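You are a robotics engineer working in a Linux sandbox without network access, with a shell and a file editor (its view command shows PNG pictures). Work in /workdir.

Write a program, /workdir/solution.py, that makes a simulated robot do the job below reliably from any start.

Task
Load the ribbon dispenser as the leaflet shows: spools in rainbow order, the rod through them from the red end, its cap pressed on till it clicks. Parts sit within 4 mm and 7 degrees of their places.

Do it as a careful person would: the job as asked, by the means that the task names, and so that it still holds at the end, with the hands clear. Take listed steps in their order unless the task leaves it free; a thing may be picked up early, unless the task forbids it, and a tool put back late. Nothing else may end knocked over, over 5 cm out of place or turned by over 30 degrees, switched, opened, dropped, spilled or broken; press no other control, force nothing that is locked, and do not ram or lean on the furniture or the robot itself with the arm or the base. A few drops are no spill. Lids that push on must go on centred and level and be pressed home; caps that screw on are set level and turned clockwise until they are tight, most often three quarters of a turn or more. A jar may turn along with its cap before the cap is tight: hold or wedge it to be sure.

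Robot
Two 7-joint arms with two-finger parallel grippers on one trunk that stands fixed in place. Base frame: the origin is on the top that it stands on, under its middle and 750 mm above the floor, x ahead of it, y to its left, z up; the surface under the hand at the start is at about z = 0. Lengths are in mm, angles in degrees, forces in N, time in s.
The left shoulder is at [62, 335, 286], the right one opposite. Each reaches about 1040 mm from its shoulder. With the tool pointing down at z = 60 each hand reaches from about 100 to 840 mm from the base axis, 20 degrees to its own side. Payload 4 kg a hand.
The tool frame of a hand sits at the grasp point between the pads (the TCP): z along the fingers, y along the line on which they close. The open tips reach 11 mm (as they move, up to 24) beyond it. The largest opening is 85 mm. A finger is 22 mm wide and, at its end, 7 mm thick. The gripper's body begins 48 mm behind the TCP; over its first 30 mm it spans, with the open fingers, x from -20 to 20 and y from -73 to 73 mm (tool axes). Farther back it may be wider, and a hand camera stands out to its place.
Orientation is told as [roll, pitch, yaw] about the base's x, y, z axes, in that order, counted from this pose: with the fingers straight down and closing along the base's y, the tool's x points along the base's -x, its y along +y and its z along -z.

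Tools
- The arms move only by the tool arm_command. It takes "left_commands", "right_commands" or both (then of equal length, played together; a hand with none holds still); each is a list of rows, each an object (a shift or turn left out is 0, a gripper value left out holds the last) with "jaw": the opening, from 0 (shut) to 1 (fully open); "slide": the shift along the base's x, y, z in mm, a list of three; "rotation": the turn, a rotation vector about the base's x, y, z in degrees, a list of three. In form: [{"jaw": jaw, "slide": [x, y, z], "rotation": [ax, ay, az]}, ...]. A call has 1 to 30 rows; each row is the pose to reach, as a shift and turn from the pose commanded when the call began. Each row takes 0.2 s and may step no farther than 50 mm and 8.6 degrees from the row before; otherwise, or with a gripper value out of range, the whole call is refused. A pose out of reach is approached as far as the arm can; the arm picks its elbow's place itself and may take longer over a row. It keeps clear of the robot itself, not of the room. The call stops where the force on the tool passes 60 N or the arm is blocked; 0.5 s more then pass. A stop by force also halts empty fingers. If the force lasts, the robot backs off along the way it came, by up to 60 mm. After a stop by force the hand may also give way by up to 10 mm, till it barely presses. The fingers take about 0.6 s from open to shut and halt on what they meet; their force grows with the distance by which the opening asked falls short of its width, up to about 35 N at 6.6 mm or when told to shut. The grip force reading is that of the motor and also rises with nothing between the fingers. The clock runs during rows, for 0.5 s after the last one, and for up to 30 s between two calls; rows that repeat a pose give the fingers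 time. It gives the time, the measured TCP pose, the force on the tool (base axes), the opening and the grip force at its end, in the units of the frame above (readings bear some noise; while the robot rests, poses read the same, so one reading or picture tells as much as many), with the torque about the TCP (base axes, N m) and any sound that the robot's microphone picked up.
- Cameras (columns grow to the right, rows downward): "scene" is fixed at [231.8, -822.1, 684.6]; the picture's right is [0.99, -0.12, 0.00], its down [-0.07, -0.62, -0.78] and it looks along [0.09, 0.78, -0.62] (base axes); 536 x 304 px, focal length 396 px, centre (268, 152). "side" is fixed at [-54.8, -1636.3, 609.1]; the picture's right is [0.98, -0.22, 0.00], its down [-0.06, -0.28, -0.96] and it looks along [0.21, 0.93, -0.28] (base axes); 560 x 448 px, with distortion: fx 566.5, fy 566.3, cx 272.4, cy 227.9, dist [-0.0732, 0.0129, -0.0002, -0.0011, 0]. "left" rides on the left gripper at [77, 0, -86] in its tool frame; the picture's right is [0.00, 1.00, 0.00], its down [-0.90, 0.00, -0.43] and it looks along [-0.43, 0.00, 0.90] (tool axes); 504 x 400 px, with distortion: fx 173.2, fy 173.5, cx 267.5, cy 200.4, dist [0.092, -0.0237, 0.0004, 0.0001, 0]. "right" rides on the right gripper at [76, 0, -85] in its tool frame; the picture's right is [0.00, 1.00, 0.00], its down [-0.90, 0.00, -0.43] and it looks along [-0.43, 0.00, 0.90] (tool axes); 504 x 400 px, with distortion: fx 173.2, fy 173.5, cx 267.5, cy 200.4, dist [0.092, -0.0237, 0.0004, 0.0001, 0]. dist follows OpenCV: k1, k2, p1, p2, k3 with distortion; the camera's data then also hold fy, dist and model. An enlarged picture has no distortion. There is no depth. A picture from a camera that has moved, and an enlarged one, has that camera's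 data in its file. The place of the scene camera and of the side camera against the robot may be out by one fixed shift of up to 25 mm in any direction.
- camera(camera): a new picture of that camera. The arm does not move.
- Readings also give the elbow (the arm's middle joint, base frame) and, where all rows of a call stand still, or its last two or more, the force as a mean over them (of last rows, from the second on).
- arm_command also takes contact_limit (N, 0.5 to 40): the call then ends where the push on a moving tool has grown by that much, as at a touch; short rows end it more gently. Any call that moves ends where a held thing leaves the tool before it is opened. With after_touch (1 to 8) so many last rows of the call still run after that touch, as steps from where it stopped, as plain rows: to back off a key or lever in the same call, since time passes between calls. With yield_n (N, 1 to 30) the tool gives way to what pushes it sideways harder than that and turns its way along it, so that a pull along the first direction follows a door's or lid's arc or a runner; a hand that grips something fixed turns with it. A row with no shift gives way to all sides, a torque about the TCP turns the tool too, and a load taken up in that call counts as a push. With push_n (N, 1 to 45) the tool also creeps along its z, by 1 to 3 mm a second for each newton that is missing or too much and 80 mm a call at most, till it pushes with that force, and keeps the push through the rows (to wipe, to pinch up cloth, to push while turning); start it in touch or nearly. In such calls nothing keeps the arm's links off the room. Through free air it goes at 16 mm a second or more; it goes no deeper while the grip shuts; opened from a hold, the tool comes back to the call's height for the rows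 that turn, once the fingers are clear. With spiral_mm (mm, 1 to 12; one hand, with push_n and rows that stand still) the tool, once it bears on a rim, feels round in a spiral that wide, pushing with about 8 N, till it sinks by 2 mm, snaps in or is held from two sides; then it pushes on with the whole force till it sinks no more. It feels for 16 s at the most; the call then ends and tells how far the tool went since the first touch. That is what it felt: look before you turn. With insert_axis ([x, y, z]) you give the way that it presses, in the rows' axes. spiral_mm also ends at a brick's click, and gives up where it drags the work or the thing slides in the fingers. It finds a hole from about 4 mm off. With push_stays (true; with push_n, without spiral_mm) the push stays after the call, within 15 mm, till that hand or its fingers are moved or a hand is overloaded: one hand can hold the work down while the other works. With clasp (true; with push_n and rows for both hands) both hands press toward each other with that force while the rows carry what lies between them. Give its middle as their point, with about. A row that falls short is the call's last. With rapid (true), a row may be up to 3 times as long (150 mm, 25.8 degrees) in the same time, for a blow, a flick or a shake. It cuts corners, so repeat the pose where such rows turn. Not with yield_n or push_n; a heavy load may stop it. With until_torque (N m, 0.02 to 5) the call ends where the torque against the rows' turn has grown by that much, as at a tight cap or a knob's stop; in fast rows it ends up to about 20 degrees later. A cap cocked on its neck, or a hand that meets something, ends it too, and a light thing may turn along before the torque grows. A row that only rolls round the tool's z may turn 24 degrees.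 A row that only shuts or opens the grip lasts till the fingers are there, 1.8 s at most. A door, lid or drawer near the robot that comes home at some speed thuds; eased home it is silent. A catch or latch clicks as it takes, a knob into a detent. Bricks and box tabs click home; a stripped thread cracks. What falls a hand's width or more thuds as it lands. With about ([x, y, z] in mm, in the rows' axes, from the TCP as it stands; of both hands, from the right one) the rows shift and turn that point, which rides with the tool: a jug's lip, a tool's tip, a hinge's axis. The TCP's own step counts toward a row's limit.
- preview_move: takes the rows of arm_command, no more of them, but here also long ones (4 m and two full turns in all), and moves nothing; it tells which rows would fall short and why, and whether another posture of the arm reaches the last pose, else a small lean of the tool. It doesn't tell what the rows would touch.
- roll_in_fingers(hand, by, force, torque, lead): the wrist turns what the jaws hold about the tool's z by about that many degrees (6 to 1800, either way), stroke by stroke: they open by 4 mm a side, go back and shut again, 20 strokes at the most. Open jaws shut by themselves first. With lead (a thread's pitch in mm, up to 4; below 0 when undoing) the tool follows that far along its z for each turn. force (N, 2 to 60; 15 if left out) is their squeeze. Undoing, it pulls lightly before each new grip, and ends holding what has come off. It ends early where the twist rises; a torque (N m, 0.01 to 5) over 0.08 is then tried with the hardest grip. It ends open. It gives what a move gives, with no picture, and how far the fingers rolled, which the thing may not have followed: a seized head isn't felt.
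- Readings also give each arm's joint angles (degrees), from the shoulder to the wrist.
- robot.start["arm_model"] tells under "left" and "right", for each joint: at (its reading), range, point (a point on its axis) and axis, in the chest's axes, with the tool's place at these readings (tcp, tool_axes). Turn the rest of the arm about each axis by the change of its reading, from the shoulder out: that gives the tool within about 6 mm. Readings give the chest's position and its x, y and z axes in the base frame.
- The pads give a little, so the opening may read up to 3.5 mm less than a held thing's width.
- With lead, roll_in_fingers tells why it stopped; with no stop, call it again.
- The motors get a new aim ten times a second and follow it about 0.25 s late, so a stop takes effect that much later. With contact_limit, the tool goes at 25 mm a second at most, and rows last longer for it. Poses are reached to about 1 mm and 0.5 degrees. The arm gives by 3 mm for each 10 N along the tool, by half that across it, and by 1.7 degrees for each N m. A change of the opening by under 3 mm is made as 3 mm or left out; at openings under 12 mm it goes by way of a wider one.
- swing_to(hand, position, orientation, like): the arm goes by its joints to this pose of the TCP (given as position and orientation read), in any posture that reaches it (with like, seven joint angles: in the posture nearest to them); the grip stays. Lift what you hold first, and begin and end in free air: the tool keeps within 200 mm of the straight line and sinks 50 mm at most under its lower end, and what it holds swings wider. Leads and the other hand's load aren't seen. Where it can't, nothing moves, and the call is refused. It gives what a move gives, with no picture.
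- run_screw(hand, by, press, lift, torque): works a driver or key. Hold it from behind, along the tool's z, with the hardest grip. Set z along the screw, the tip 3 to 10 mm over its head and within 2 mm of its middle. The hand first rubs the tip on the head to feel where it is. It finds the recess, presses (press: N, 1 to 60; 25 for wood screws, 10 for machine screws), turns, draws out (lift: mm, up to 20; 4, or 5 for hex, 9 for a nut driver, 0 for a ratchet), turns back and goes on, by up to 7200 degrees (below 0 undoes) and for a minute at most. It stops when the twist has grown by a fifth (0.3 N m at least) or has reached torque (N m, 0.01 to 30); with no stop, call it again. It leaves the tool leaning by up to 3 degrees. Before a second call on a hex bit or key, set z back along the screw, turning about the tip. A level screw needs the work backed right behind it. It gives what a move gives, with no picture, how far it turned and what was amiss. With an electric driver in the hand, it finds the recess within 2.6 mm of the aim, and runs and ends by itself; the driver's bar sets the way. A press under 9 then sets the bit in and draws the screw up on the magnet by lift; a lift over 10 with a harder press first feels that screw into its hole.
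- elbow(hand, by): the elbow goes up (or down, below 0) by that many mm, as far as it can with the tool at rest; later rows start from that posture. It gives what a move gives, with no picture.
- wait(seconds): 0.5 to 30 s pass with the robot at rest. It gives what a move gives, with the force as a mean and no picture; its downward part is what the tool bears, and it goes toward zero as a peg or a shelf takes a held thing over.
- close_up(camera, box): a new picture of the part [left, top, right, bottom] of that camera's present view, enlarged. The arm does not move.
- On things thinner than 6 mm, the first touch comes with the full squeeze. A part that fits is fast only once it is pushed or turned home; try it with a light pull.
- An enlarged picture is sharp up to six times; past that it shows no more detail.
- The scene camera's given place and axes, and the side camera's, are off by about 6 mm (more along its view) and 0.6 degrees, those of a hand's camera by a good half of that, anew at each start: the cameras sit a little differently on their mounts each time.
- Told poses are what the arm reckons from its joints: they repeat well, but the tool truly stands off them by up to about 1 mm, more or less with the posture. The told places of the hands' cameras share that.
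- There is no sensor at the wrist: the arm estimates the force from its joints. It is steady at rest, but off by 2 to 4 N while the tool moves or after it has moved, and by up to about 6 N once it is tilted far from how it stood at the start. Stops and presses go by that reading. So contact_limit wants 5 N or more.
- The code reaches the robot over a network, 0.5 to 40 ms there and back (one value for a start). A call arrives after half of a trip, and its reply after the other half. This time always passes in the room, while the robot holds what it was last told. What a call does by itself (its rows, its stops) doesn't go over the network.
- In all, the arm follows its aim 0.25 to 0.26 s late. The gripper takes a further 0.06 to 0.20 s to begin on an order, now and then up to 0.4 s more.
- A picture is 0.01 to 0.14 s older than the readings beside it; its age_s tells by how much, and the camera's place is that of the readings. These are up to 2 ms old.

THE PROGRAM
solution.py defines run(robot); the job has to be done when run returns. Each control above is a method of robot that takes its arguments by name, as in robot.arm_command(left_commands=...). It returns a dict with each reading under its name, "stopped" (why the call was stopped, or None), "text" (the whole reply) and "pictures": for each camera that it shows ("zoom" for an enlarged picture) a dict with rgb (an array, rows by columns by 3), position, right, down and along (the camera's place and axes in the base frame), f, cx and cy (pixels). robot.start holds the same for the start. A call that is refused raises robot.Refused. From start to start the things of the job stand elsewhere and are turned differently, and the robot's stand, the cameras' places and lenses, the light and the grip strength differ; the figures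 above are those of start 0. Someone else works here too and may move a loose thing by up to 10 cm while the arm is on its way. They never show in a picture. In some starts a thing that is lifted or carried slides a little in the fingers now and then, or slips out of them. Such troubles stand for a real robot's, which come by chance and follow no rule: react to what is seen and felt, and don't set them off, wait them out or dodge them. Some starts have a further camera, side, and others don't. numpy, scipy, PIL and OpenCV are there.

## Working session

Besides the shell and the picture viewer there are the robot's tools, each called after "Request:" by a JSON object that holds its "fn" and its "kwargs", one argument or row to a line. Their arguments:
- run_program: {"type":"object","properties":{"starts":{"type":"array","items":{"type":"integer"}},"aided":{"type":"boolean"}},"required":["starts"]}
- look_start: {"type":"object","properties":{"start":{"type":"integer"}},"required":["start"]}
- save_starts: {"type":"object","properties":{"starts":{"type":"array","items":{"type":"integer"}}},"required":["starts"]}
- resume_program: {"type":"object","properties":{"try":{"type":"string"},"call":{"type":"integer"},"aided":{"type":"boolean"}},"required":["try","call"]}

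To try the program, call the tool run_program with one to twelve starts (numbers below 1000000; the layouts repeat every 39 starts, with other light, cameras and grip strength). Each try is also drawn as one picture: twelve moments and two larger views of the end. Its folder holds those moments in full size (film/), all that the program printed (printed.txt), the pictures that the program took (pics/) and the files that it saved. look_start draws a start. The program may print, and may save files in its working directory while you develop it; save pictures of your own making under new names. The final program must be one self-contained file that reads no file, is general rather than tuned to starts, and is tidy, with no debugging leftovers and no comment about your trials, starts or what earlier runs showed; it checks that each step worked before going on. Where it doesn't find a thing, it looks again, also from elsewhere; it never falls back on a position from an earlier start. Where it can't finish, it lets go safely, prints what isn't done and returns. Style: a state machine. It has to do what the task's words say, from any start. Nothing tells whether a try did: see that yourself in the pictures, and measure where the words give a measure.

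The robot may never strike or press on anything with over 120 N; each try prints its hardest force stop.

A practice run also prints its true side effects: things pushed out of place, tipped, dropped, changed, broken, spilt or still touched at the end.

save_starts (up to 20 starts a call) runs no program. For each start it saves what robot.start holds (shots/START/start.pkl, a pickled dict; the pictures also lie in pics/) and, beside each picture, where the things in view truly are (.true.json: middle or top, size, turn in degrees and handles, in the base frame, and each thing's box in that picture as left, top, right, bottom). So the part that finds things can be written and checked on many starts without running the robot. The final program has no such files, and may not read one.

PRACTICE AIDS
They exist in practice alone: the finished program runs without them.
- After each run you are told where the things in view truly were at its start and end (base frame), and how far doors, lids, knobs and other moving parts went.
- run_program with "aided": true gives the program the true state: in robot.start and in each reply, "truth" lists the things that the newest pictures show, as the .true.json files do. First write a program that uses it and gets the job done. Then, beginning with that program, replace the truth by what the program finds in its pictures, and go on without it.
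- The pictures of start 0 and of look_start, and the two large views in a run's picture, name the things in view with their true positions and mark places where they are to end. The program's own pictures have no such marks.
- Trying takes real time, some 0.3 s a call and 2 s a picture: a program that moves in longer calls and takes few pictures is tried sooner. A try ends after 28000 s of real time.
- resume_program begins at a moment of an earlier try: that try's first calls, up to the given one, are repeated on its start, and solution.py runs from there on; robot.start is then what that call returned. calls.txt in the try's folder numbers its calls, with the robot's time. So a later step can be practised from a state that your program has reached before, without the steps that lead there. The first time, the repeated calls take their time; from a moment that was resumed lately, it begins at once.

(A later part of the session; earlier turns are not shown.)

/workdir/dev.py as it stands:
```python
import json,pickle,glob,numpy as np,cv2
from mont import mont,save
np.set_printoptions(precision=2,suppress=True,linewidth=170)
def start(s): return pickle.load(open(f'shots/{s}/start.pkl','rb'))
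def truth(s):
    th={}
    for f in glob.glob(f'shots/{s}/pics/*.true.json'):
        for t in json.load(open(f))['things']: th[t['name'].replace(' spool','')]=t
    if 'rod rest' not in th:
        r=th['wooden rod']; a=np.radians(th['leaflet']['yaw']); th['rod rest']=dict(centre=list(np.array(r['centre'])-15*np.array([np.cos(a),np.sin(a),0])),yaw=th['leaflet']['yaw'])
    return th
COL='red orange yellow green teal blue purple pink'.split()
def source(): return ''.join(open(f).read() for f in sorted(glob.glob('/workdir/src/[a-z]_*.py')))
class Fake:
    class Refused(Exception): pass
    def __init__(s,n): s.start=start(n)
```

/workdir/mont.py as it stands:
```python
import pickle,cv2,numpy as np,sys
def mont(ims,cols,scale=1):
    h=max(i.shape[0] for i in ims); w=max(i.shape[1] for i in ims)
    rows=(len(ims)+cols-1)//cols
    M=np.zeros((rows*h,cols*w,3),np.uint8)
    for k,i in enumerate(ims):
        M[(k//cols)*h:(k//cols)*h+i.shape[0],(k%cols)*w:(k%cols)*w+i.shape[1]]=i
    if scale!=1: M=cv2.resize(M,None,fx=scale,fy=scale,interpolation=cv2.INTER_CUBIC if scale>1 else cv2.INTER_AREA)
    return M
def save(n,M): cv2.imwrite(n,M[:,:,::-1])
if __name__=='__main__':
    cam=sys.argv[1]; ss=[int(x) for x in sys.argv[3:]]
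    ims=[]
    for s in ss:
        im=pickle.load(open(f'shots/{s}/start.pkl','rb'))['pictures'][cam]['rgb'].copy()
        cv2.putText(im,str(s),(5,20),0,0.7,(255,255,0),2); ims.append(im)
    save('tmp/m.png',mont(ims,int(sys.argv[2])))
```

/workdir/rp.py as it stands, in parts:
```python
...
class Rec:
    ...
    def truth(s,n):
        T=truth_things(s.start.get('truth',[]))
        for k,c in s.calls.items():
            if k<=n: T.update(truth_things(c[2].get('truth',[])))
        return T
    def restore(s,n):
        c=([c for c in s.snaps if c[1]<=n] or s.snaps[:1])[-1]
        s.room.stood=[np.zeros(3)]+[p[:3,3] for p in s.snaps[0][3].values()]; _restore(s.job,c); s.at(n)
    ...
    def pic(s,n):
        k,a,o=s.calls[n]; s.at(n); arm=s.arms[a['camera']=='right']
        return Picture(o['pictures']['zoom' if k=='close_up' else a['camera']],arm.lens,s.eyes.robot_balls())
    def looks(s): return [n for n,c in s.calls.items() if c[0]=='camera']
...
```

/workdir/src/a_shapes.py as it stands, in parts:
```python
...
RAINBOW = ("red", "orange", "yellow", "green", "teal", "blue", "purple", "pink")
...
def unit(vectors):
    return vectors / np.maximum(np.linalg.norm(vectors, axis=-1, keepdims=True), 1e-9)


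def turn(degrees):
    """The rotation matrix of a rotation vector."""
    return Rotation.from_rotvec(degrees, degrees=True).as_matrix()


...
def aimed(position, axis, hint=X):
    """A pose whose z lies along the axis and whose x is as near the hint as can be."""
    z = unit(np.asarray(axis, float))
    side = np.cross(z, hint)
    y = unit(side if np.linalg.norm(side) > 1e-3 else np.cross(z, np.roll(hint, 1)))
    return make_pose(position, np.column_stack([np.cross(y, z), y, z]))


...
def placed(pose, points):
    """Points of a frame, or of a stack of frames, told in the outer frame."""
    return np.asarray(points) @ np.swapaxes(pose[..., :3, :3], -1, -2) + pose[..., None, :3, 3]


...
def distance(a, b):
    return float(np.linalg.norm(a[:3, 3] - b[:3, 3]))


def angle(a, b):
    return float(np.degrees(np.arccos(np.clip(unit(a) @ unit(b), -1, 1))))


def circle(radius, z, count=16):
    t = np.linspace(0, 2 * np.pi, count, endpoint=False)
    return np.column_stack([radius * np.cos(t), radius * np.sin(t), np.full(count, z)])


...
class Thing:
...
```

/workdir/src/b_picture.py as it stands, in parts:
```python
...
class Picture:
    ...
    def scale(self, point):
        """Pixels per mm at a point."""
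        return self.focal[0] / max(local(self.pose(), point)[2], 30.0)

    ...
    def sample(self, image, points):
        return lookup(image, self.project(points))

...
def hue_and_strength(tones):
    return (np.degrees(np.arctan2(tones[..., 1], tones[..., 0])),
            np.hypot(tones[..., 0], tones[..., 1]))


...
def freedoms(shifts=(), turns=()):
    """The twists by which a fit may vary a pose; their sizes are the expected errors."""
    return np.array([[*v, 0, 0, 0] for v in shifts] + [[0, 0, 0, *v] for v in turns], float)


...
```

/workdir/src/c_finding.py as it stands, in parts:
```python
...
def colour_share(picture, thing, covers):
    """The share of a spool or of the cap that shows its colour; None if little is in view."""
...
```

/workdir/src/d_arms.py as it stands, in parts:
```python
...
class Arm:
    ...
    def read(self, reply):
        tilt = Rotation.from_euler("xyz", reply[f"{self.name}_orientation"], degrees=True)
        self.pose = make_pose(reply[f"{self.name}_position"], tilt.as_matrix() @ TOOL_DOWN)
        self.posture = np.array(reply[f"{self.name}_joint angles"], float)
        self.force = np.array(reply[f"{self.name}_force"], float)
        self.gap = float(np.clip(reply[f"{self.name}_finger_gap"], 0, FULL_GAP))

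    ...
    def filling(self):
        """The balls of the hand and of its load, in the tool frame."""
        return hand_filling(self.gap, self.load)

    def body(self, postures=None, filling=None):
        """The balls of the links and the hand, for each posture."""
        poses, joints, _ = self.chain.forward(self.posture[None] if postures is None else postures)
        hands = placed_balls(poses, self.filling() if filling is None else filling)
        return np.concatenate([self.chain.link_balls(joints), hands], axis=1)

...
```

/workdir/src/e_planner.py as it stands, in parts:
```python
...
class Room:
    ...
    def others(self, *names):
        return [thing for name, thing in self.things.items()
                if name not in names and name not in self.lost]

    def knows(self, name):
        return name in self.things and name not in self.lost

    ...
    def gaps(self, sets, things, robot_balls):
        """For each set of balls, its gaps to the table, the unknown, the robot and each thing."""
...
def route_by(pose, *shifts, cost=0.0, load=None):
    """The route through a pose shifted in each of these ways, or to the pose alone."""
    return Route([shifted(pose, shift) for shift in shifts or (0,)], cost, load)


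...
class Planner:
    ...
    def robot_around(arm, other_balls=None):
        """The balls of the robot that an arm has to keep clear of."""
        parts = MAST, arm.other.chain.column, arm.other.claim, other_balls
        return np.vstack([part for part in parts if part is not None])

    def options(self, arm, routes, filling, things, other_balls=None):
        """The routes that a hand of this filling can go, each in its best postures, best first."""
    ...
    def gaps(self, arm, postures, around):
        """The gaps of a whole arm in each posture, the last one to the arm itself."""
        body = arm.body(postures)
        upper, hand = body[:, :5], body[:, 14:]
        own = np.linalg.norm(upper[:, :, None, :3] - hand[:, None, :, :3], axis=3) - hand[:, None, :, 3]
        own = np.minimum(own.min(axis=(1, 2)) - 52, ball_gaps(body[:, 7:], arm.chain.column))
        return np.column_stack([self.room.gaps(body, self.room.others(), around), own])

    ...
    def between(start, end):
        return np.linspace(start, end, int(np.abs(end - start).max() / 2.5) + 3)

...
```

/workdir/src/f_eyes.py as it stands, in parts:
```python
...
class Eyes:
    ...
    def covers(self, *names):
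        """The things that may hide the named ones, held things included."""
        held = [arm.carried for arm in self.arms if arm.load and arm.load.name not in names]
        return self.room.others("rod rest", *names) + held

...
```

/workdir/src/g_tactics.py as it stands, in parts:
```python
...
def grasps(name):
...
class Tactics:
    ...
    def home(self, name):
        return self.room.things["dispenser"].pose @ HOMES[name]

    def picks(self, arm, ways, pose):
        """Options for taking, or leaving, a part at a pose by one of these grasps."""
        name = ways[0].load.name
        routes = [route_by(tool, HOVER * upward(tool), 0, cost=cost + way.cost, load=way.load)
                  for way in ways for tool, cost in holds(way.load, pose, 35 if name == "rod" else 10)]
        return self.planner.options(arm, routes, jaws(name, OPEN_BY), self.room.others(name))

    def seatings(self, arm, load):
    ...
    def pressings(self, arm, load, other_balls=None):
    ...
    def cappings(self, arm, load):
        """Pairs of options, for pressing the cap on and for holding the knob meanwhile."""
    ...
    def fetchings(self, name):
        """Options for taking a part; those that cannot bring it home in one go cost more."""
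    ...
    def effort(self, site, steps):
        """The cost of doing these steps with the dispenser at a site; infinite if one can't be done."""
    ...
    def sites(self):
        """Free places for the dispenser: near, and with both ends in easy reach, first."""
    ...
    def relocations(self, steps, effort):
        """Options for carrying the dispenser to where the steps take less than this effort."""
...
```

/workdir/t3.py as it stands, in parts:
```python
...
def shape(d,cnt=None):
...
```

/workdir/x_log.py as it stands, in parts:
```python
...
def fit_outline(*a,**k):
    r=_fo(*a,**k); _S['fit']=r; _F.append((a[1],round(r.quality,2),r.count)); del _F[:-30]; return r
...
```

View /workdir/tmp/m.png

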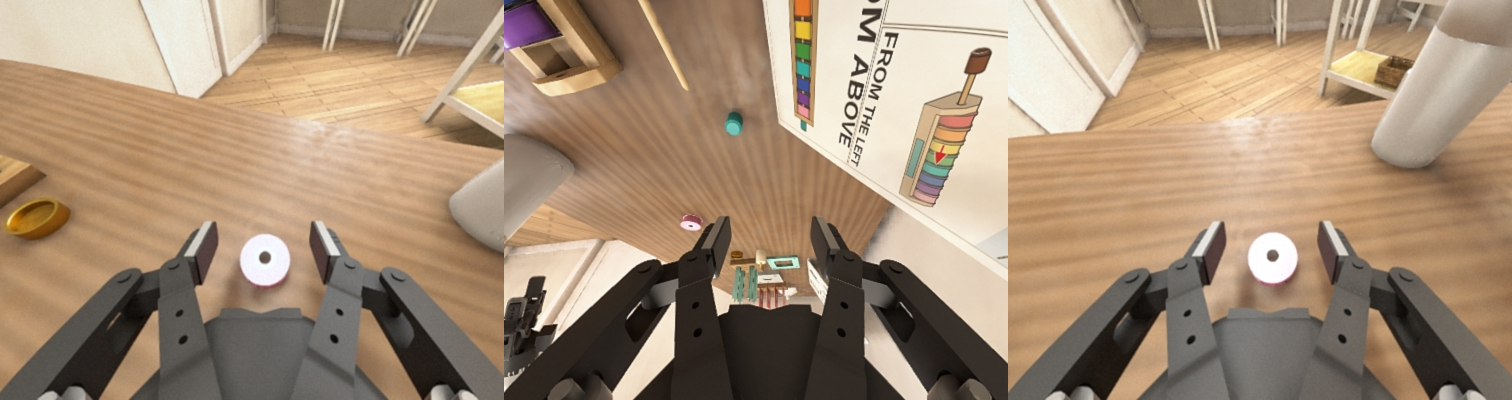

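```bash
cd /workdir; cat > tmp/d38.py <<'E'
from rp import *
np.set_printoptions(precision=1,suppress=True,linewidth=200)
R=Rec('014_start38'); R.restore(18); J=R.job; P=J.planner
o=J.tactics.fetchings('red')
print([a.posture for a in R.arms])
for op in o[:3]:
    arm=op.arm; t=time.time()
    path=P.path(arm,op.posture,P.robot_around(arm)); print(arm.name,op.posture,path is not None and len(path),time.time()-t)
    if path is None: continue
    path=[*path,op.last]
    postures=np.vstack([P.between(a,b)[::-3] for a,b in zip(path,path[1:])]); swept=arm.body(postures).reshape(-1,4); swept=swept[swept[:,3]>14]
    a=arm.other; foot=a.chain.shoulder*(1,1,0); routes=[]
    for out,(reach,height,lean),roll in product(circle(1,0,18),((300,200,0),(300,330,0),(220,280,-0.4),(420,330,0)),(-90,0,90)):
        pose=aimed(foot+out*reach+height*Z,out*lean-Z,turn(roll*Z)@out); routes.append(route_by(pose,cost=angle(out,X+0.6*unit(foot))/20))
    rests=P.options(a,routes,a.filling(),R.room.others(),swept); print(' rests',len(rests))
    for r in rests[::4]:
        print('  ',r.route.poses[0][:3,3],r.posture,P.path(a,r.posture,P.robot_around(a,arm.body()[0])) is not None)
E
./py tmp/d38.py; cat mp.py | head -30
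```

```text
[array([123.8, -18.7, 133.8,  85.8,  13.3,  81.2, -10.4]), array([ 49.5,  48.2,  24.6,  85.3, -74.7,  56.5, -12.7])]
left [  66.5   54.4   24.7   85.8   10.3   76.8 -140.7] False 0.7313830852508545
left [  73.1   51.2   25.9   95.1   16.5   66.4 -136.6] False 0.7504961490631104
left [  77.9   60.6   47.2   86.4   -6.    76.3 -124.8] False 0.4071013927459717
import sys,cv2,glob
from mont import *
d=sys.argv[1]; cols=int(sys.argv[2]); sc=float(sys.argv[3])
fs=sorted(glob.glob(f'{d}/pics/*.png'))
if len(sys.argv)>4:
    sel=[]
    for a in sys.argv[4:]: sel+=[f for f in fs if f.split('/')[-1].startswith(a)]
    fs=sel
ims=[]
for f in fs:
    im=cv2.imread(f)[:,:,::-1].copy(); cv2.putText(im,f.split('/')[-1][:-4],(5,15),0,0.5,(255,255,0),1); ims.append(im)
save('tmp/m.png',mont(ims,cols,sc))
```

```bash
cd /workdir; cat > tmp/d38.py <<'E'
from rp import *
from mont import *
np.set_printoptions(precision=1,suppress=True,linewidth=200)
R=Rec('014_start38'); R.restore(18); J=R.job; P=J.planner
o=J.tactics.fetchings('red'); arm=o[0].arm
q=P.between(arm.posture,o[0].posture); g=P.gaps(arm,q,P.robot_around(arm))
print(g[::4,:3].T, g[::4,3:].min(axis=1))
m=R.room.margins; im=np.zeros((*m.shape[:2],3),np.uint8); im[...,1]=R.room.bare*90; im[m[...,0]<0]=(200,200,0); im[m[...,1]<0]=(200,0,0)
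im=cv2.resize(im,None,fx=4,fy=4,interpolation=cv2.INTER_NEAREST)
def px(p): return tuple(int(v) for v in ((p[:2]-R.room.CORNER)/10*4)[::-1])
for b in arm.body()[0]: cv2.circle(im,px(b),int(b[3]*.4),(255,255,255),1)
for b in arm.body(o[0].posture[None])[0]: cv2.circle(im,px(b),int(b[3]*.4),(0,255,255),1)
for t in R.room.things.values(): cv2.circle(im,px(t.position),4,(0,0,255),-1)
save('tmp/m.png',np.hstack([im[::-1,::-1],cv2.resize(R.start['pictures']['scene']['rgb'],(900,680))]))
E
./py tmp/d38.py
```

```text
[[291.  292.6 293.6 294.  293.9 293.2 292.1 290.4 288.2 285.5 273.9 218.6 160.5 102.6]
 [  9.6   6.5   4.4   3.4   4.    5.2   6.3   8.4  11.   14.1  18.2  22.5  26.8  31.7]
 [272.7 268.1 263.1 258.  235.7 207.6 186.8 175.2 160.5 150.5 149.3 152.9 157.5 165.9]] [50. 50. 50. 50. 50. 50. 50. 50. 50. 50. 50. 50. 50. 50.]
```

View /workdir/tmp/m.png

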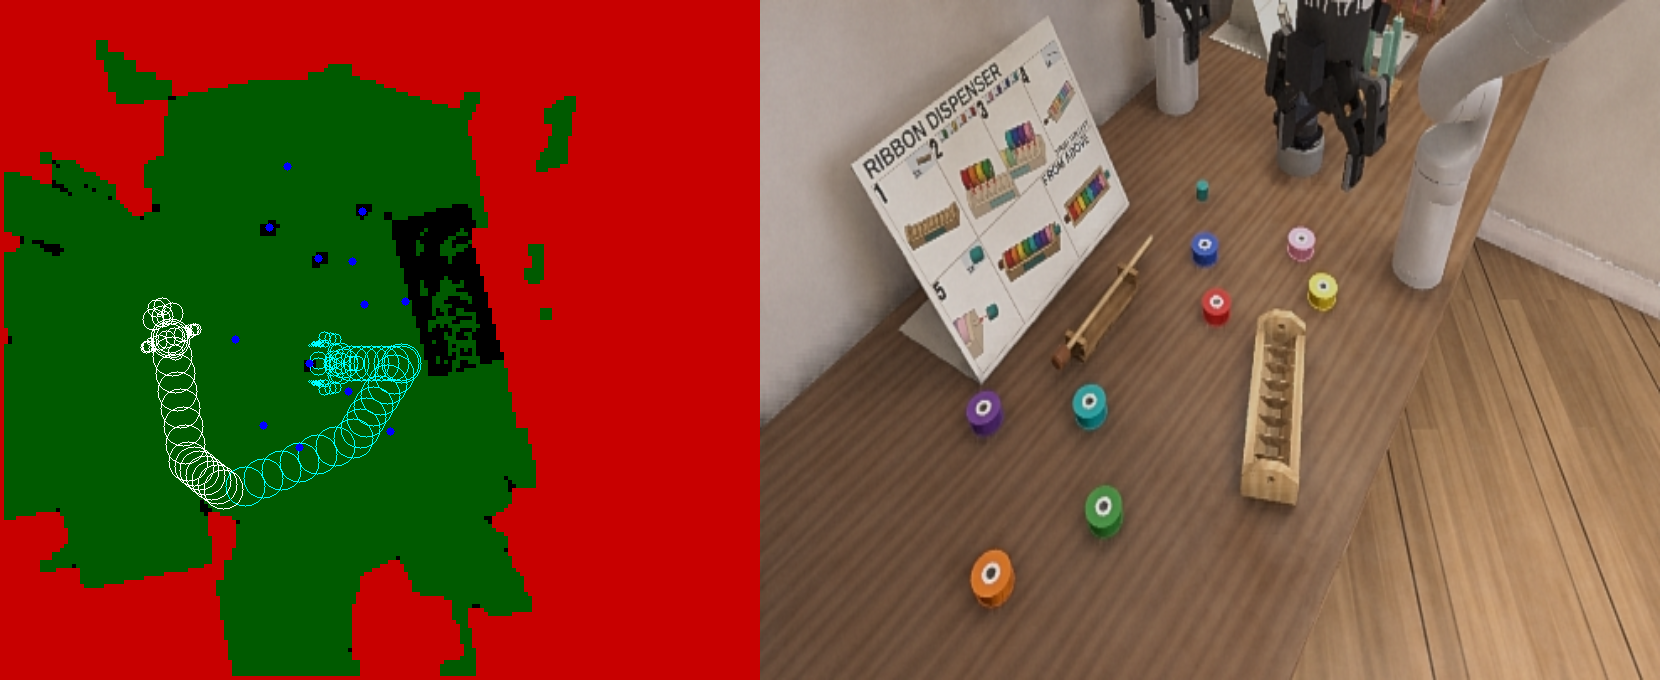

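```bash
cd /workdir; N=60 ./lg 014_start9; grep -n "STATE seat orange" runs/014_start9/log.txt | head -3
```

```text
== 014_start9
  37.8 #19   LOSE pink [('blue', 0.81, 122), ('purple', 0.94, 117), ('pink', 0.63, 122)]
  37.8 #19   home? pink False ('pink', 0.46, 40) [ 1.8  0.2 -0.6]
  37.8 #19 STATE search red
  41.0 #21 STATE search red
  43.6 #23 STATE find_label red
  47.0 #25 STATE find_label red
  57.1 #28   LOSE pink [('blue', 0.71, 120), ('purple', 0.88, 35), ('pink', 0.47, 110)]
  57.1 #28   home? pink False ('pink', 0.18, 90) [ 1.2 -1.2 -1.8]
  57.1 #28 STATE search red
  60.4 #30 STATE search red
  63.9 #32 STATE find_label red
 120.0 #62 SETBACK no arm has a free way there
 130.3 #63 SETBACK no arm has a free way there
 130.3 #63 SETBACK no arm has a free way there
 130.3 #63 STATE set_down orange
 153.9 #67    ! arm_command stopped in row 3 (right hand): the force on the tool changed by as muc [] [array([ 1.1, -2.3, -0.4]), array([-1.5,  1. ,  1.7])]
 157.1 #70 STATE relocate orange
 409.1 #200   LOSE pink [('dispenser', 0.6, 133), ('dispenser', 0.47, 165), ('pink', 0.65, 111)]
 409.1 #200   home? pink False ('pink', 0.12, 65) [-5.1 -0.3 -2.1]
 416.7 #206   home? pink False ('pink', 0.69, 46) [-1.3  0.8 -0.9]
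 416.7 #206 STATE search pink
 419.0 #208 STATE search pink
 422.9 #210 STATE search pink
 426.5 #212 STATE search pink
 431.0 #214   home? pink False ('pink', 0.43, 44) [-0.4  0.3 -1. ]
 431.0 #214 STATE search pink
 439.6 #218   home? pink False ('pink', 0.74, 40) [-2.2  0.5 -1.5]
 439.6 #218   LOSE pink [('blue', 0.85, 51), ('purple', 0.87, 50), ('pink', 0.74, 40)]
 439.6 #218 STATE search pink
 442.3 #220   home? pink False ('pink', 0.41, 57) [-2.4  0.1  0.9]
 442.3 #220 STATE search pink
 450.1 #223   home? pink False ('pink', 0.56, 47) [-2.7 -0.6  0.2]
 450.1 #223 STATE search pink
 457.2 #226   home? pink False ('pink', 0.77, 42) [-3.2 -0.3 -1.8]
 457.2 #226 STATE search pink
 465.2 #230 STATE search pink
 467.9 #232   home? pink False ('pink', 0.64, 45) [-0.7  0.3 -0.9]
 467.9 #232 STATE search pink
 548.7 #275 SETBACK the rod has shifted in the fingers
 564.5 #286 SETBACK the rod has shifted in the fingers
 608.9 #323   LOSE cap [('dispenser', 0.43, 119), ('dispenser', 0.19, 106), ('cap', 0.11, 64)]
 618.2 #330 STATE set_down cap
 650.8 #347 STATE set_down cap
 668.6 #361 STATE set_down cap
 686.0 #375 STATE set_down cap
 703.3 #389 STATE set_down cap
 721.0 #403 STATE set_down cap
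 738.5 #417 STATE set_down cap
 747.3 #424 STATE give_up cap
 747.3 #424 END wall 647 [array([-3.1,  1.4, -4.5,  0.5,  0.1, -0.4]), array([ 0.4,  0.7,  3. , -0.3,  0.2,  0. ])]
57: 120.0 #62 STATE seat orange
60: 130.3 #63 STATE seat orange
63: 130.3 #63 STATE seat orange
```

```bash
cd /workdir; cat > tmp/d9.py <<'E'
from rp import *
from mont import *
np.set_printoptions(precision=1,suppress=True,linewidth=200)
def themap(R,extra=()):
    m=R.room.margins; im=np.zeros((*m.shape[:2],3),np.uint8); im[...,1]=R.room.bare*90; im[m[...,0]<0]=(200,200,0); im[m[...,1]<0]=(200,0,0)
    im=cv2.resize(im,None,fx=4,fy=4,interpolation=cv2.INTER_NEAREST)
    def px(p): return tuple(int(v) for v in ((p[:2]-R.room.CORNER)/10*4)[::-1])
    for a in R.arms:
        for b in a.body()[0]: cv2.circle(im,px(b),int(b[3]*.4),(255,255,255),1)
    for s in extra:
        for b in s: cv2.circle(im,px(b),int(b[3]*.4),(0,255,255),1)
    for t in R.room.others(): cv2.polylines(im,[cv2.convexHull(np.array([px(c) for c in placed(t.pose,t.shape.corners)]))],True,(80,80,255),2)
    return im[::-1,::-1]
if __name__=='__main__':
    R=Rec('014_start9'); R.restore(63); J=R.job; P=J.planner; arm=J.holder
    print(arm.name,[(a.pose[:3,3],a.posture) for a in R.arms])
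    o=J.tactics.seatings(arm,arm.load); print(len(o))
    for op in o[:12:3]:
        path=P.path(arm,op.posture,P.robot_around(arm)); print(op.cost,op.posture,path is not None and len(path), P.path(arm,op.posture,P.robot_around(arm,arm.other.body()[0])) is not None, P.gaps(arm,op.posture[None],P.robot_around(arm,arm.other.body()[0]))[0,:3])
    save('tmp/m.png',np.hstack([themap(R,[arm.body(o[0].posture[None])[0]]),cv2.resize(R.start['pictures']['scene']['rgb'],(900,680))]))
E
./py tmp/d9.py; sed -n 50,66p runs/014_start9/log.txt | cut -c1-200
```

```text
right [(array([224.3,  32. , 122.6]), array([ 80.1,  33.2,  -2. , 109.2,  27.1,  61.8,  30.8])), (array([270. , 194.8, 151.5]), array([ 29.3,  60. , -24.3,  73.7, -38.4,  72.2, 124.8]))]
25
5.120200302845363 [60.8 45.3  0.  83.6 -5.9 80.6 -9.1] 3 False [ 78.  225.6 -27.8]
5.81700705663795 [-106.2  -47.8 -152.5   83.1  -20.    84.8    7.7] 2 False [ 78.  225.6 -63.9]
5.932880298462245 [ 35.3  56.3 -50.   82.4  25.1  85.4 -38.9] 2 False [ 78.  225.6 -27.8]
6.606241422751781 [  35.3   56.2  -50.    82.5 -155.   -85.4  141. ] 3 False [ 78.  225.9 -27.8]
 103.8 #54   look dis:1.6 gre:3.0 ora:1.2 pur:1.9 rod:2.1 | lost [] votes 2.2 leaf
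 103.8 #54   refer ('dispenser', 0.89, 197) [ 0.2  0.4 -0.9]
 103.8 #54   home? red True ('red', 0.83, 96) [0.3 0.1 0.1]
 103.8 #54 STATE fetch orange
 112.4 #56   reach right 8.1 [269.5 197.1  86.3] [-7.5  4.3 -5. ] dq 1
 113.6 #58   look ora:1.3 tea:0.9 | lost [] votes 2.2 leaf
 118.7 #61   grip 50.1
 120.0 #62 STATE seat orange
 120.0 #62 SETBACK no arm has a free way there
 120.0 #62 STATE recover orange
 130.3 #63 STATE seat orange
 130.3 #63 SETBACK no arm has a free way there
 130.3 #63 STATE recover orange
 130.3 #63 STATE seat orange
 130.3 #63 SETBACK no arm has a free way there
 130.3 #63 STATE recover orange
 130.3 #63 STATE set_down orange
```

View /workdir/tmp/m.png

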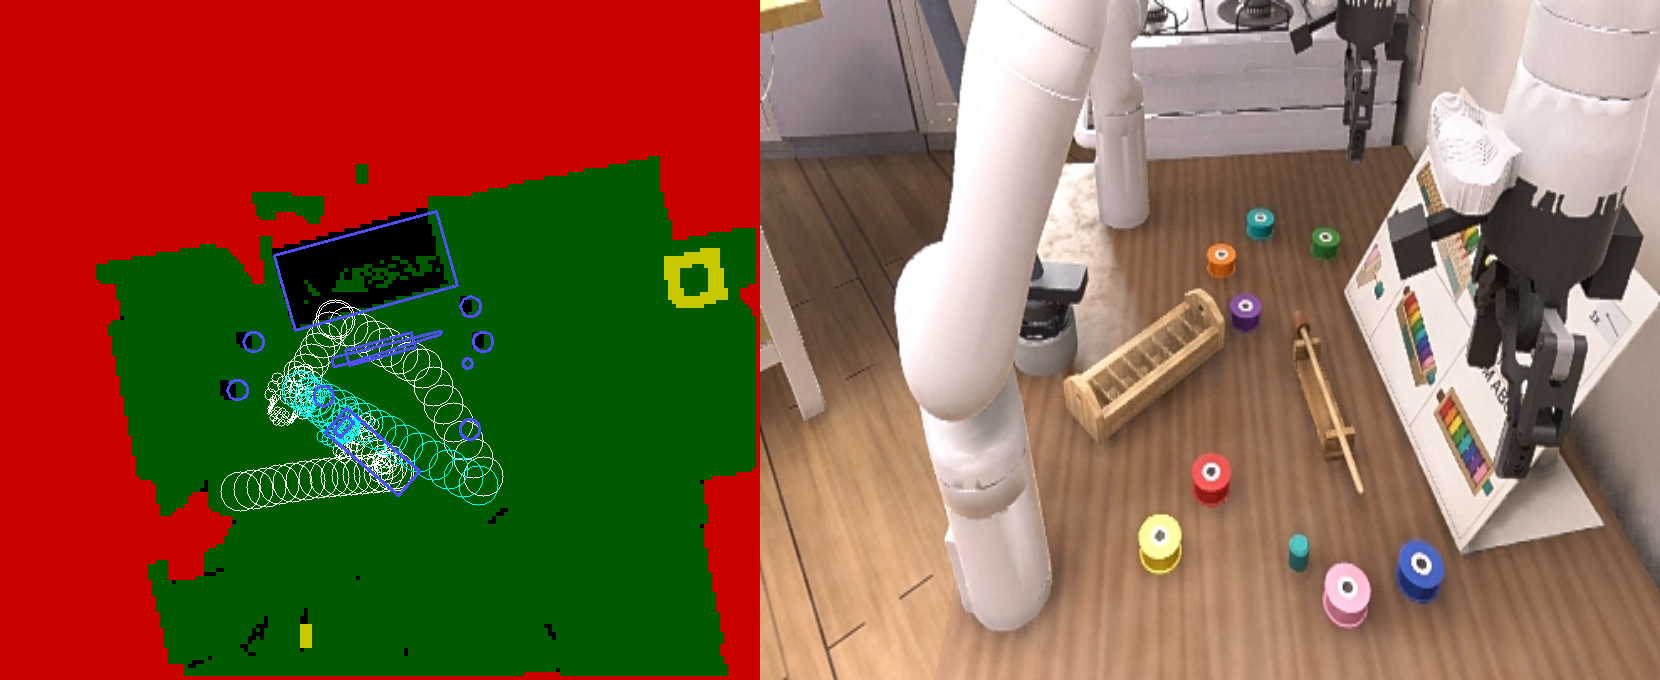

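```bash
cd /workdir; cat > tmp/d9b.py <<'E'
from rp import *
from mont import *
sys.path.insert(0,'tmp')
exec(open('tmp/d9.py').read().split("if __name__")[0])
R=Rec('014_start9'); R.restore(341); J=R.job; P=J.planner; T=J.tactics
print(R.room.things['dispenser'].pose, R.room.things.get('cap') and R.room.things['cap'].pose, [a.claim is not None for a in R.arms])
print('effort',T.effort(J.dispenser,('cap',)))
for arm in R.arms:
    print(arm.name,'brace',len(T.picks(arm,grasps('rod'),T.home('rod'))),[ (len(T.pressings(arm,g.load)),len(T.cappings(arm,g.load))) for g in grasps('cap')])
t=time.time(); print(len(T.relocations(('cap',),np.inf)),time.time()-t, len(T.sites()))
save('tmp/m.png',themap(R))
E
./py tmp/d9b.py; grep -A28 "STATE set_down cap" runs/014_start9/log.txt | head -32 | cut -c1-200
```

```text
[[ -0.2   1.    0.  174.2]
 [ -1.   -0.2   0.  -54.5]
 [  0.    0.    1.    0. ]
 [  0.    0.    0.    1. ]] [[ -1.    0.3   0.  315. ]
 [ -0.3  -1.   -0.    0. ]
 [  0.    0.    1.   12.5]
 [  0.    0.    0.    1. ]] [False, False]
effort 13.600787602879093
left brace 40 [(0, 0), (0, 0), (0, 0), (0, 0), (0, 0), (13, 0), (0, 0), (0, 0)]
right brace 40 [(0, 0), (0, 0), (0, 0), (0, 0), (0, 0), (18, 3), (0, 0), (0, 0)]
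65 13.46821641921997 597
 618.2 #330 STATE set_down cap
 635.9 #335   reach right 1.1 [312.6   8.1  96.1] [ 1.8 -6.8 -7.1] dq 0
 635.9 #336   look dis:2.5 | lost [] votes 10.9 leaf
 635.9 #336   hold [('dispenser', 0.18, 310), ('cap', 0.8, 94)] [-0.  -1.   1.3] 0.5
 639.3 #338   let go [ 1.9 -0.4 -1.3]
 642.7 #341 STATE fetch cap
 642.7 #341   reach right 32.2 [311.6   8.1  95.5] [ 1.8 -6.8 -7.1] dq 0
 644.6 #343   look cap:1.8 dis:2.5 | lost [] votes 11.3 leaf
 649.4 #346   grip 23.5
 650.8 #347 STATE brace cap
 650.8 #347 STATE set_down cap
 653.0 #348   reach right 1.1 [313.4   7.8  95.9] [ 1.8 -6.8 -7.1] dq 1
 653.0 #349   look dis:2.4 | lost [] votes 11.7 leaf
 653.0 #349   hold [('dispenser', 0.19, 323), ('cap', 0.8, 93)] [-0.2 -1.1  0.4] 0.3
 656.4 #351   let go [ 2.  -0.5 -0.4]
 659.8 #354 STATE fetch cap
 661.5 #355   reach right 32.2 [313.2   8.   95.2] [ 1.8 -6.8 -7.1] dq 1
 662.4 #357   look cap:1.6 dis:2.4 | lost [] votes 12.0 leaf
 667.2 #360   grip 23.5
 668.6 #361 STATE brace cap
 668.6 #361 STATE set_down cap
 670.8 #362   reach right 1.1 [312.8   7.8  95.7] [ 1.8 -6.8 -7.1] dq 2
 670.8 #363   look dis:2.3 | lost [] votes 12.4 leaf
 670.8 #363   hold [('dispenser', 0.2, 325), ('cap', 0.76, 93)] [-0.2 -0.9  0.3] 0.4
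 674.2 #365   let go [ 1.8 -1.4 -0.8]
 677.4 #368 STATE fetch cap
 679.0 #369   reach right 32.1 [313.1   7.8  94.4] [ 1.8 -6.8 -7.1] dq 1
 680.0 #371   look cap:2.2 dis:2.6 | lost [] votes 12.8 leaf
 684.6 #374   grip 23.5
 686.0 #375 STATE brace cap
 686.0 #375 STATE set_down cap
 688.1 #376   reach right 1.1 [313.1   8.   95.9] [ 1.8 -6.8 -7.1] dq 1
```

View /workdir/tmp/m.png

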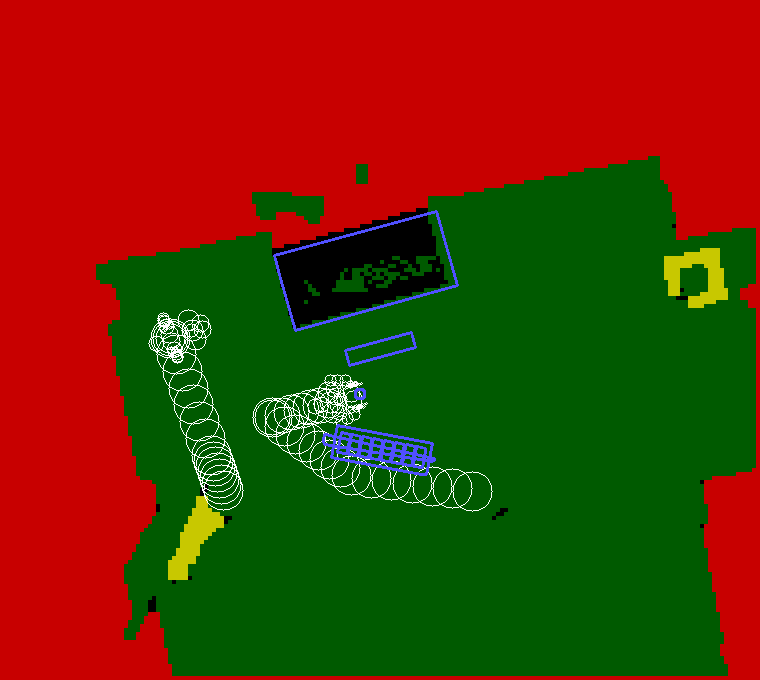

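```bash
cd /workdir; for r in 014_start9 014_start27 014_start3 014_start34 013_start0 013_start5 013_start20; do echo == $r; awk '/STATE aim/{f=1} /STATE thread/{f=0} f' runs/$r/log.txt | grep -E "hold|refer|SETBACK|reach" | cut -c1-150; done
```

```text
== 014_start9
 534.8 #266   reach left 5.7 [256.3 361.   98.8] [-5.1 -4.1 -7.5] dq 2
 541.5 #267   reach right -10.7 [181.1  56.  269.7] [ 1.   0.6 -9.9] dq 0
 541.5 #269   refer ('dispenser', 0.87, 220) [ 0.3 -0.1 -1.8]
 546.5 #270   reach right -9.9 [327.7 -58.1 151.1] [-6.9  5.9 -4.2] dq 2
 546.5 #272   refer ('dispenser', 0.85, 180) [-0.8  0.9 -1.2]
 546.5 #272   hold [('dispenser', 0.85, 180), ('rod', 0.82, 183)] [-1.   0.5 -0.6] 0.4
 548.7 #275   refer ('dispenser', 0.86, 180) [-0.7  0.8 -1.1]
 548.7 #275   hold [('dispenser', 0.86, 180), ('rod', 0.71, 106)] [-0.8 -0.5 -0. ] 0.7
 548.7 #275 SETBACK the rod has shifted in the fingers
 551.1 #277   reach left 5.5 [258.5 364.1  97.1] [-5.2 -4.1 -7.5] dq 1
 554.4 #278   reach right -9.5 [279.   -2.3 238.6] [-3.9  3.3 -8.6] dq 1
 554.4 #280   refer ('dispenser', 0.93, 231) [-0.8  0.2 -1.3]
 562.3 #281   reach right -6.7 [291.6 -34.8 213.5] [-5.3  5.  -6.9] dq 0
 562.3 #283   refer ('dispenser', 0.83, 180) [-0.9  0.5 -1.3]
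 562.3 #283   hold [('dispenser', 0.83, 180), ('rod', 0.82, 169)] [ 1.8  1.1 -0.3] 1.1
 564.5 #286   refer ('dispenser', 0.83, 180) [-0.8  0.4 -1.2]
 564.5 #286   hold [('dispenser', 0.83, 180), ('rod', 0.69, 90)] [-1.7 -0.1  0.6] 1.3
 564.5 #286 SETBACK the rod has shifted in the fingers
 566.8 #288   reach left 5.4 [258.6 364.7  98.5] [-5.2 -4.1 -7.5] dq 2
 572.6 #289   reach right -11.2 [158.3  26.9 264.2] [ 1.7  1.7 -9.7] dq 3
 572.6 #291   refer ('dispenser', 0.92, 241) [ 0.2  0.2 -2.5]
 577.1 #292   reach right -8.5 [329.7  31.8 214.1] [-6.9  2.1 -6.9] dq 0
 577.1 #294   refer ('dispenser', 0.85, 173) [-0.6  0.6 -0.9]
 577.1 #294   hold [('dispenser', 0.85, 173), ('rod', 0.82, 169)] [ 3.  -0.3 -0.1] 1.1
 579.3 #297   refer ('dispenser', 0.83, 175) [-0.6  0.7 -0.9]
 579.3 #297   hold [('dispenser', 0.83, 175), ('rod', 0.81, 90)] [ 0.5  0.2 -0.2] 0.2
== 014_start27
 353.8 #198   reach left 4.3 [665.8 499.1  98.5] [ -0.  -0. -10.] dq 2
 364.7 #201   reach right -6.7 [551.6 144.3 141.4] [-1.7  7.5 -6.4] dq 2
 364.7 #203   refer ('dispenser', 0.92, 197) [ 0.1  1.  -1.2]
 382.4 #207   reach right -4.2 [405.9 188.2 227.3] [ 5.7  3.3 -7.5] dq 1
 382.4 #209   refer ('dispenser', 0.87, 136) [ 1.5  1.  -1.3]
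 382.4 #209   hold [('dispenser', 0.87, 136), ('rod', 0.86, 258)] [-1.8  0.8 -0.6] 0.2
 385.2 #212   refer ('dispenser', 0.86, 138) [ 1.5  0.9 -1.3]
 385.2 #212   hold [('dispenser', 0.86, 138), ('rod', 0.85, 172)] [ 1.7 -0.2 -0.3] 0.5
 385.2 #212 SETBACK the rod has shifted in the fingers
 387.5 #214   reach left 3.6 [665.3 502.2  98.2] [  0.1   0.1 -10. ] dq 1
 398.1 #216   reach right -6.4 [401.4 231.1 140.1] [ 7.3  2.3 -6.4] dq 0
 398.1 #218   refer ('dispenser', 0.88, 188) [ 1.5  0.7 -2.2]
 421.6 #222   reach right -8.6 [573.4 144.1 226.7] [-3.3  5.8 -7.5] dq 1
 421.6 #224   refer ('dispenser', 0.86, 176) [-0.1 -1.7  0.8]
 421.6 #224   hold [('dispenser', 0.86, 176), ('rod', 0.81, 192)] [-3.7 -0.3 -0.2] 0.6
 423.9 #227   refer ('dispenser', 0.86, 174) [-0.  -1.7  0.9]
 423.9 #227   hold [('dispenser', 0.86, 174), ('rod', 0.78, 97)] [-0.8  0.3  0.2] 0.4
== 014_start3
 404.1 #203   reach right 3.7 [ 418.7 -502.7   98.2] [-2.5 -0.5 -9.7] dq 1
 407.7 #204   reach left -7.1 [362.7 -85.3 219.5] [-1.1 -6.6 -7.5] dq 1
 407.7 #206   refer ('dispenser', 0.89, 207) [-0.2 -0.6 -0.8]
 416.3 #208   reach left -8.1 [ 243.2 -155.1  226.9] [ 5.8 -3.3 -7.5] dq 3
 416.3 #210   refer ('dispenser', 0.85, 122) [ 0.5 -0.3 -0.4]
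 416.3 #210   hold [('dispenser', 0.85, 122), ('rod', 0.78, 202)] [-0.5  0.5  0. ] 0.2
 418.5 #213   refer ('dispenser', 0.86, 122) [ 0.5 -0.4 -0.4]
 418.5 #213   hold [('dispenser', 0.86, 122), ('rod', 0.87, 116)] [ 1.1 -0.1  0.3] 0.2
== 014_start34
 420.1 #224   reach left 6.9 [279.9 286.7  98.1] [-2.6 -0.  -9.7] dq 0
 425.5 #226   reach right -8.5 [175.3 -45.4 238.5] [ 4.9  1.6 -8.6] dq 1
 425.5 #228   refer ('dispenser', 0.85, 256) [ 1.1  0.8 -2.8]
 436.8 #231   reach right -5.9 [ 367.7 -168.4  138.2] [-4.7  8.1 -3.7] dq 1
 436.8 #233   refer ('dispenser', 0.91, 145) [-0.5  1.4 -0.6]
 436.8 #233   hold [('dispenser', 0.91, 145), ('rod', 0.79, 216)] [ 0.   0.3 -0.7] 0.0
 438.9 #236   refer ('dispenser', 0.88, 146) [-0.6  1.4 -0.6]
 438.9 #236   hold [('dispenser', 0.88, 146), ('rod', 0.8, 160)] [ 1.   0.4 -0.2] 0.1
== 013_start0
 304.2 #173   reach left 7.3 [254.9 340.8  98.7] [-3.2 -5.7 -7.5] dq 0
 309.4 #174   reach right -10.2 [317.5  33.2 270.5] [-1.   0.6 -9.9] dq 3
 309.4 #176   refer ('dispenser', 0.89, 213) [-0.5 -0.2 -1.2]
 314.1 #177   reach right -2.5 [344.3  -6.2 190.7] [-1.6  5.  -8.5] dq 1
 314.1 #179   refer ('dispenser', 0.95, 125) [-0.1  0.6 -1. ]
 314.1 #179   hold [('dispenser', 0.95, 125), ('rod', 0.88, 228)] [-1.5 -1.2  0.3] 0.7
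 316.1 #182   refer ('dispenser', 0.95, 124) [-0.   0.8 -1.1]
 316.1 #182   hold [('dispenser', 0.95, 124), ('rod', 0.85, 178)] [-1.1  0.   0.4] 0.3
== 013_start5
 359.4 #191   reach left 6.5 [245.4 387.1  96.5] [-4.9 -1.1 -8.7] dq 1
 368.1 #193   reach right -10.8 [216.3 102.  171.5] [ 5.  -1.  -8.6] dq 0
 368.1 #195   refer ('dispenser', 0.86, 259) [ 1.  -0.2 -1.5]
 376.5 #198   reach right -3.6 [401.    4.9 214.1] [-4.9  5.2 -7. ] dq 1
 376.5 #200   refer ('dispenser', 0.95, 153) [-0.9  1.2 -1.5]
 376.5 #200   hold [('dispenser', 0.95, 153), ('rod', 0.86, 215)] [-0.8 -1.2  0. ] 0.4
 378.5 #203   refer ('dispenser', 0.94, 152) [-1.   1.5 -1.5]
 378.5 #203   hold [('dispenser', 0.94, 152), ('rod', 0.85, 157)] [ 1.1 -0.1  0.4] 0.3
== 013_start20
 380.9 #208   reach left 5.0 [837.5 215.6 100.5] [ 2.5  0.6 -9.7] dq 0
 393.7 #211   reach right -5.6 [400.8 110.9 192.9] [ 7.5  1.7 -6.4] dq 2
 393.7 #213   refer ('dispenser', 0.94, 152) [ 1.2  0.4 -1. ]
 406.0 #217   reach right -7.6 [551.7  28.4 227.7] [ 0.   6.6 -7.5] dq 1
 406.0 #219   refer ('dispenser', 0.78, 199) [-1.1  1.2 -1.4]
 406.0 #219   hold [('dispenser', 0.78, 199), ('rod', 0.82, 187)] [-2.3 -1.8 -0.4] 3.2
 409.2 #222   refer ('dispenser', 0.8, 198) [-1.1  1.3 -1.6]
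 409.2 #222   hold [('dispenser', 0.8, 198), ('rod', 0.78, 85)] [-1.1  0.2 -0.1] 0.4
```

```bash
cd /workdir; cat > tmp/col.py <<'E'
from rp import *
import glob
np.set_printoptions(precision=2,suppress=True,linewidth=200)
for run in sys.argv[1:]:
    R=Rec(run); tot=Counter()
    for n in R.looks():
        R.restore(n); p=R.pic(n); T=R.truth(n)
        for name in (*RAINBOW,'cap'):
            if not R.room.knows(name) or name in R.room.fitted or name not in T: continue
            th=R.room.things[name]
            if distance(th.pose,T[name].pose)>8 or p.scale(th.position)<0.3: continue
            cov=R.eyes.covers(name); sh=colour_share(p,th,cov)
            if sh is None: continue
            tot[name]+=1
            if sh<0.6:
                f=fit_outline([p],name,th.pose,freedoms([8*X,8*Y]),cov)
                pts=placed(f.pose,th.shape.paint); m=(unit(p.eye-pts)*(th.shape.facing@th.pose[:3,:3].T)).sum(axis=1)>.3
                t=p.sample(p.tones,pts[m]); h,s=hue_and_strength(t)
                print(run,n,name,'share %.2f->%.2f q %.2f sc %.2f'%(sh,colour_share(p,Thing(name,f.pose),cov) or 0,f.quality,p.scale(th.position)),'hue %.0f str %.2f br %.2f'%(np.median(h),np.median(s),np.median(t[:,2])),np.median(p.sample(p.rgb,pts[m]),axis=0))
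    print(run,sum(tot.values()))
E
(./py tmp/col.py 014_start9 014_start3 014_start27 013_start0 > tmp/c1.txt & ./py tmp/col.py 014_start34 013_start5 013_start20 014_start38 > tmp/c2.txt; wait); cat tmp/c1.txt tmp/c2.txt
```

```text
014_start9 75 orange share 0.44->0.44 q 0.93 sc 0.80 hue -63 str 0.58 br 0.44 [235. 162. 115.]
014_start9 86 orange share 0.31->0.31 q 0.93 sc 0.90 hue -70 str 0.59 br 0.53 [254. 214. 128.]
014_start9 172 purple share 0.38->0.35 q 0.77 sc 0.41 hue 46 str 0.46 br 0.03 [160. 114. 163.]
014_start9 185 pink share 0.56->0.44 q 0.64 sc 0.55 hue 6 str 0.11 br 0.42 [250. 231. 248.]
014_start9 192 pink share 0.38->0.38 q 0.67 sc 0.50 hue -57 str 0.07 br 0.53 [255. 254. 254.]
014_start9 200 pink share 0.32->0.27 q 0.65 sc 0.58 hue -54 str 0.08 br 0.52 [255. 252. 254.]
014_start9 200 cap share 0.57->0.83 q 0.69 sc 0.63 hue -172 str 0.58 br 0.43 [125.  235.5 238. ]
014_start9 239 pink share 0.41->0.44 q 0.77 sc 0.97 hue 20 str 0.10 br 0.43 [254.  233.5 253. ]
014_start9 133
014_start3 66
014_start27 155 pink share 0.39->0.45 q 0.77 sc 0.96 hue 17 str 0.11 br 0.39 [236.  218.5 234. ]
014_start27 58
013_start0 167 cap share 0.59->0.56 q 0.50 sc 0.40 hue -164 str 0.44 br -0.27 [51.5 93.5 85. ]
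013_start0 71
014_start34 18 orange share 0.51->0.53 q 0.87 sc 0.48 hue -54 str 0.66 br 0.48 [252. 171.  98.]
014_start34 59 cap share 0.49->0.54 q 0.61 sc 0.50 hue -169 str 0.38 br 0.23 [123.5 197.  182.5]
014_start34 65 cap share 0.50->0.56 q 0.59 sc 0.49 hue -169 str 0.38 br 0.23 [117.5 197.  184. ]
014_start34 78 cap share 0.57->0.63 q 0.60 sc 0.53 hue -169 str 0.45 br 0.27 [117.  204.5 192. ]
014_start34 130
013_start5 105 purple share 0.30->0.32 q 0.81 sc 0.57 hue 52 str 0.45 br 0.44 [182. 145. 213.]
013_start5 150 pink share 0.43->0.44 q 0.70 sc 1.61 hue 24 str 0.12 br 0.53 [230. 219. 233.]
013_start5 156 pink share 0.41->0.39 q 0.68 sc 1.69 hue 20 str 0.11 br 0.61 [249. 239. 253.]
013_start5 103
013_start20 98
014_start38 6 yellow share 0.54->0.61 q 0.81 sc 0.46 hue -91 str 0.27 br 0.42 [255.  254.  187.5]
014_start38 28
```

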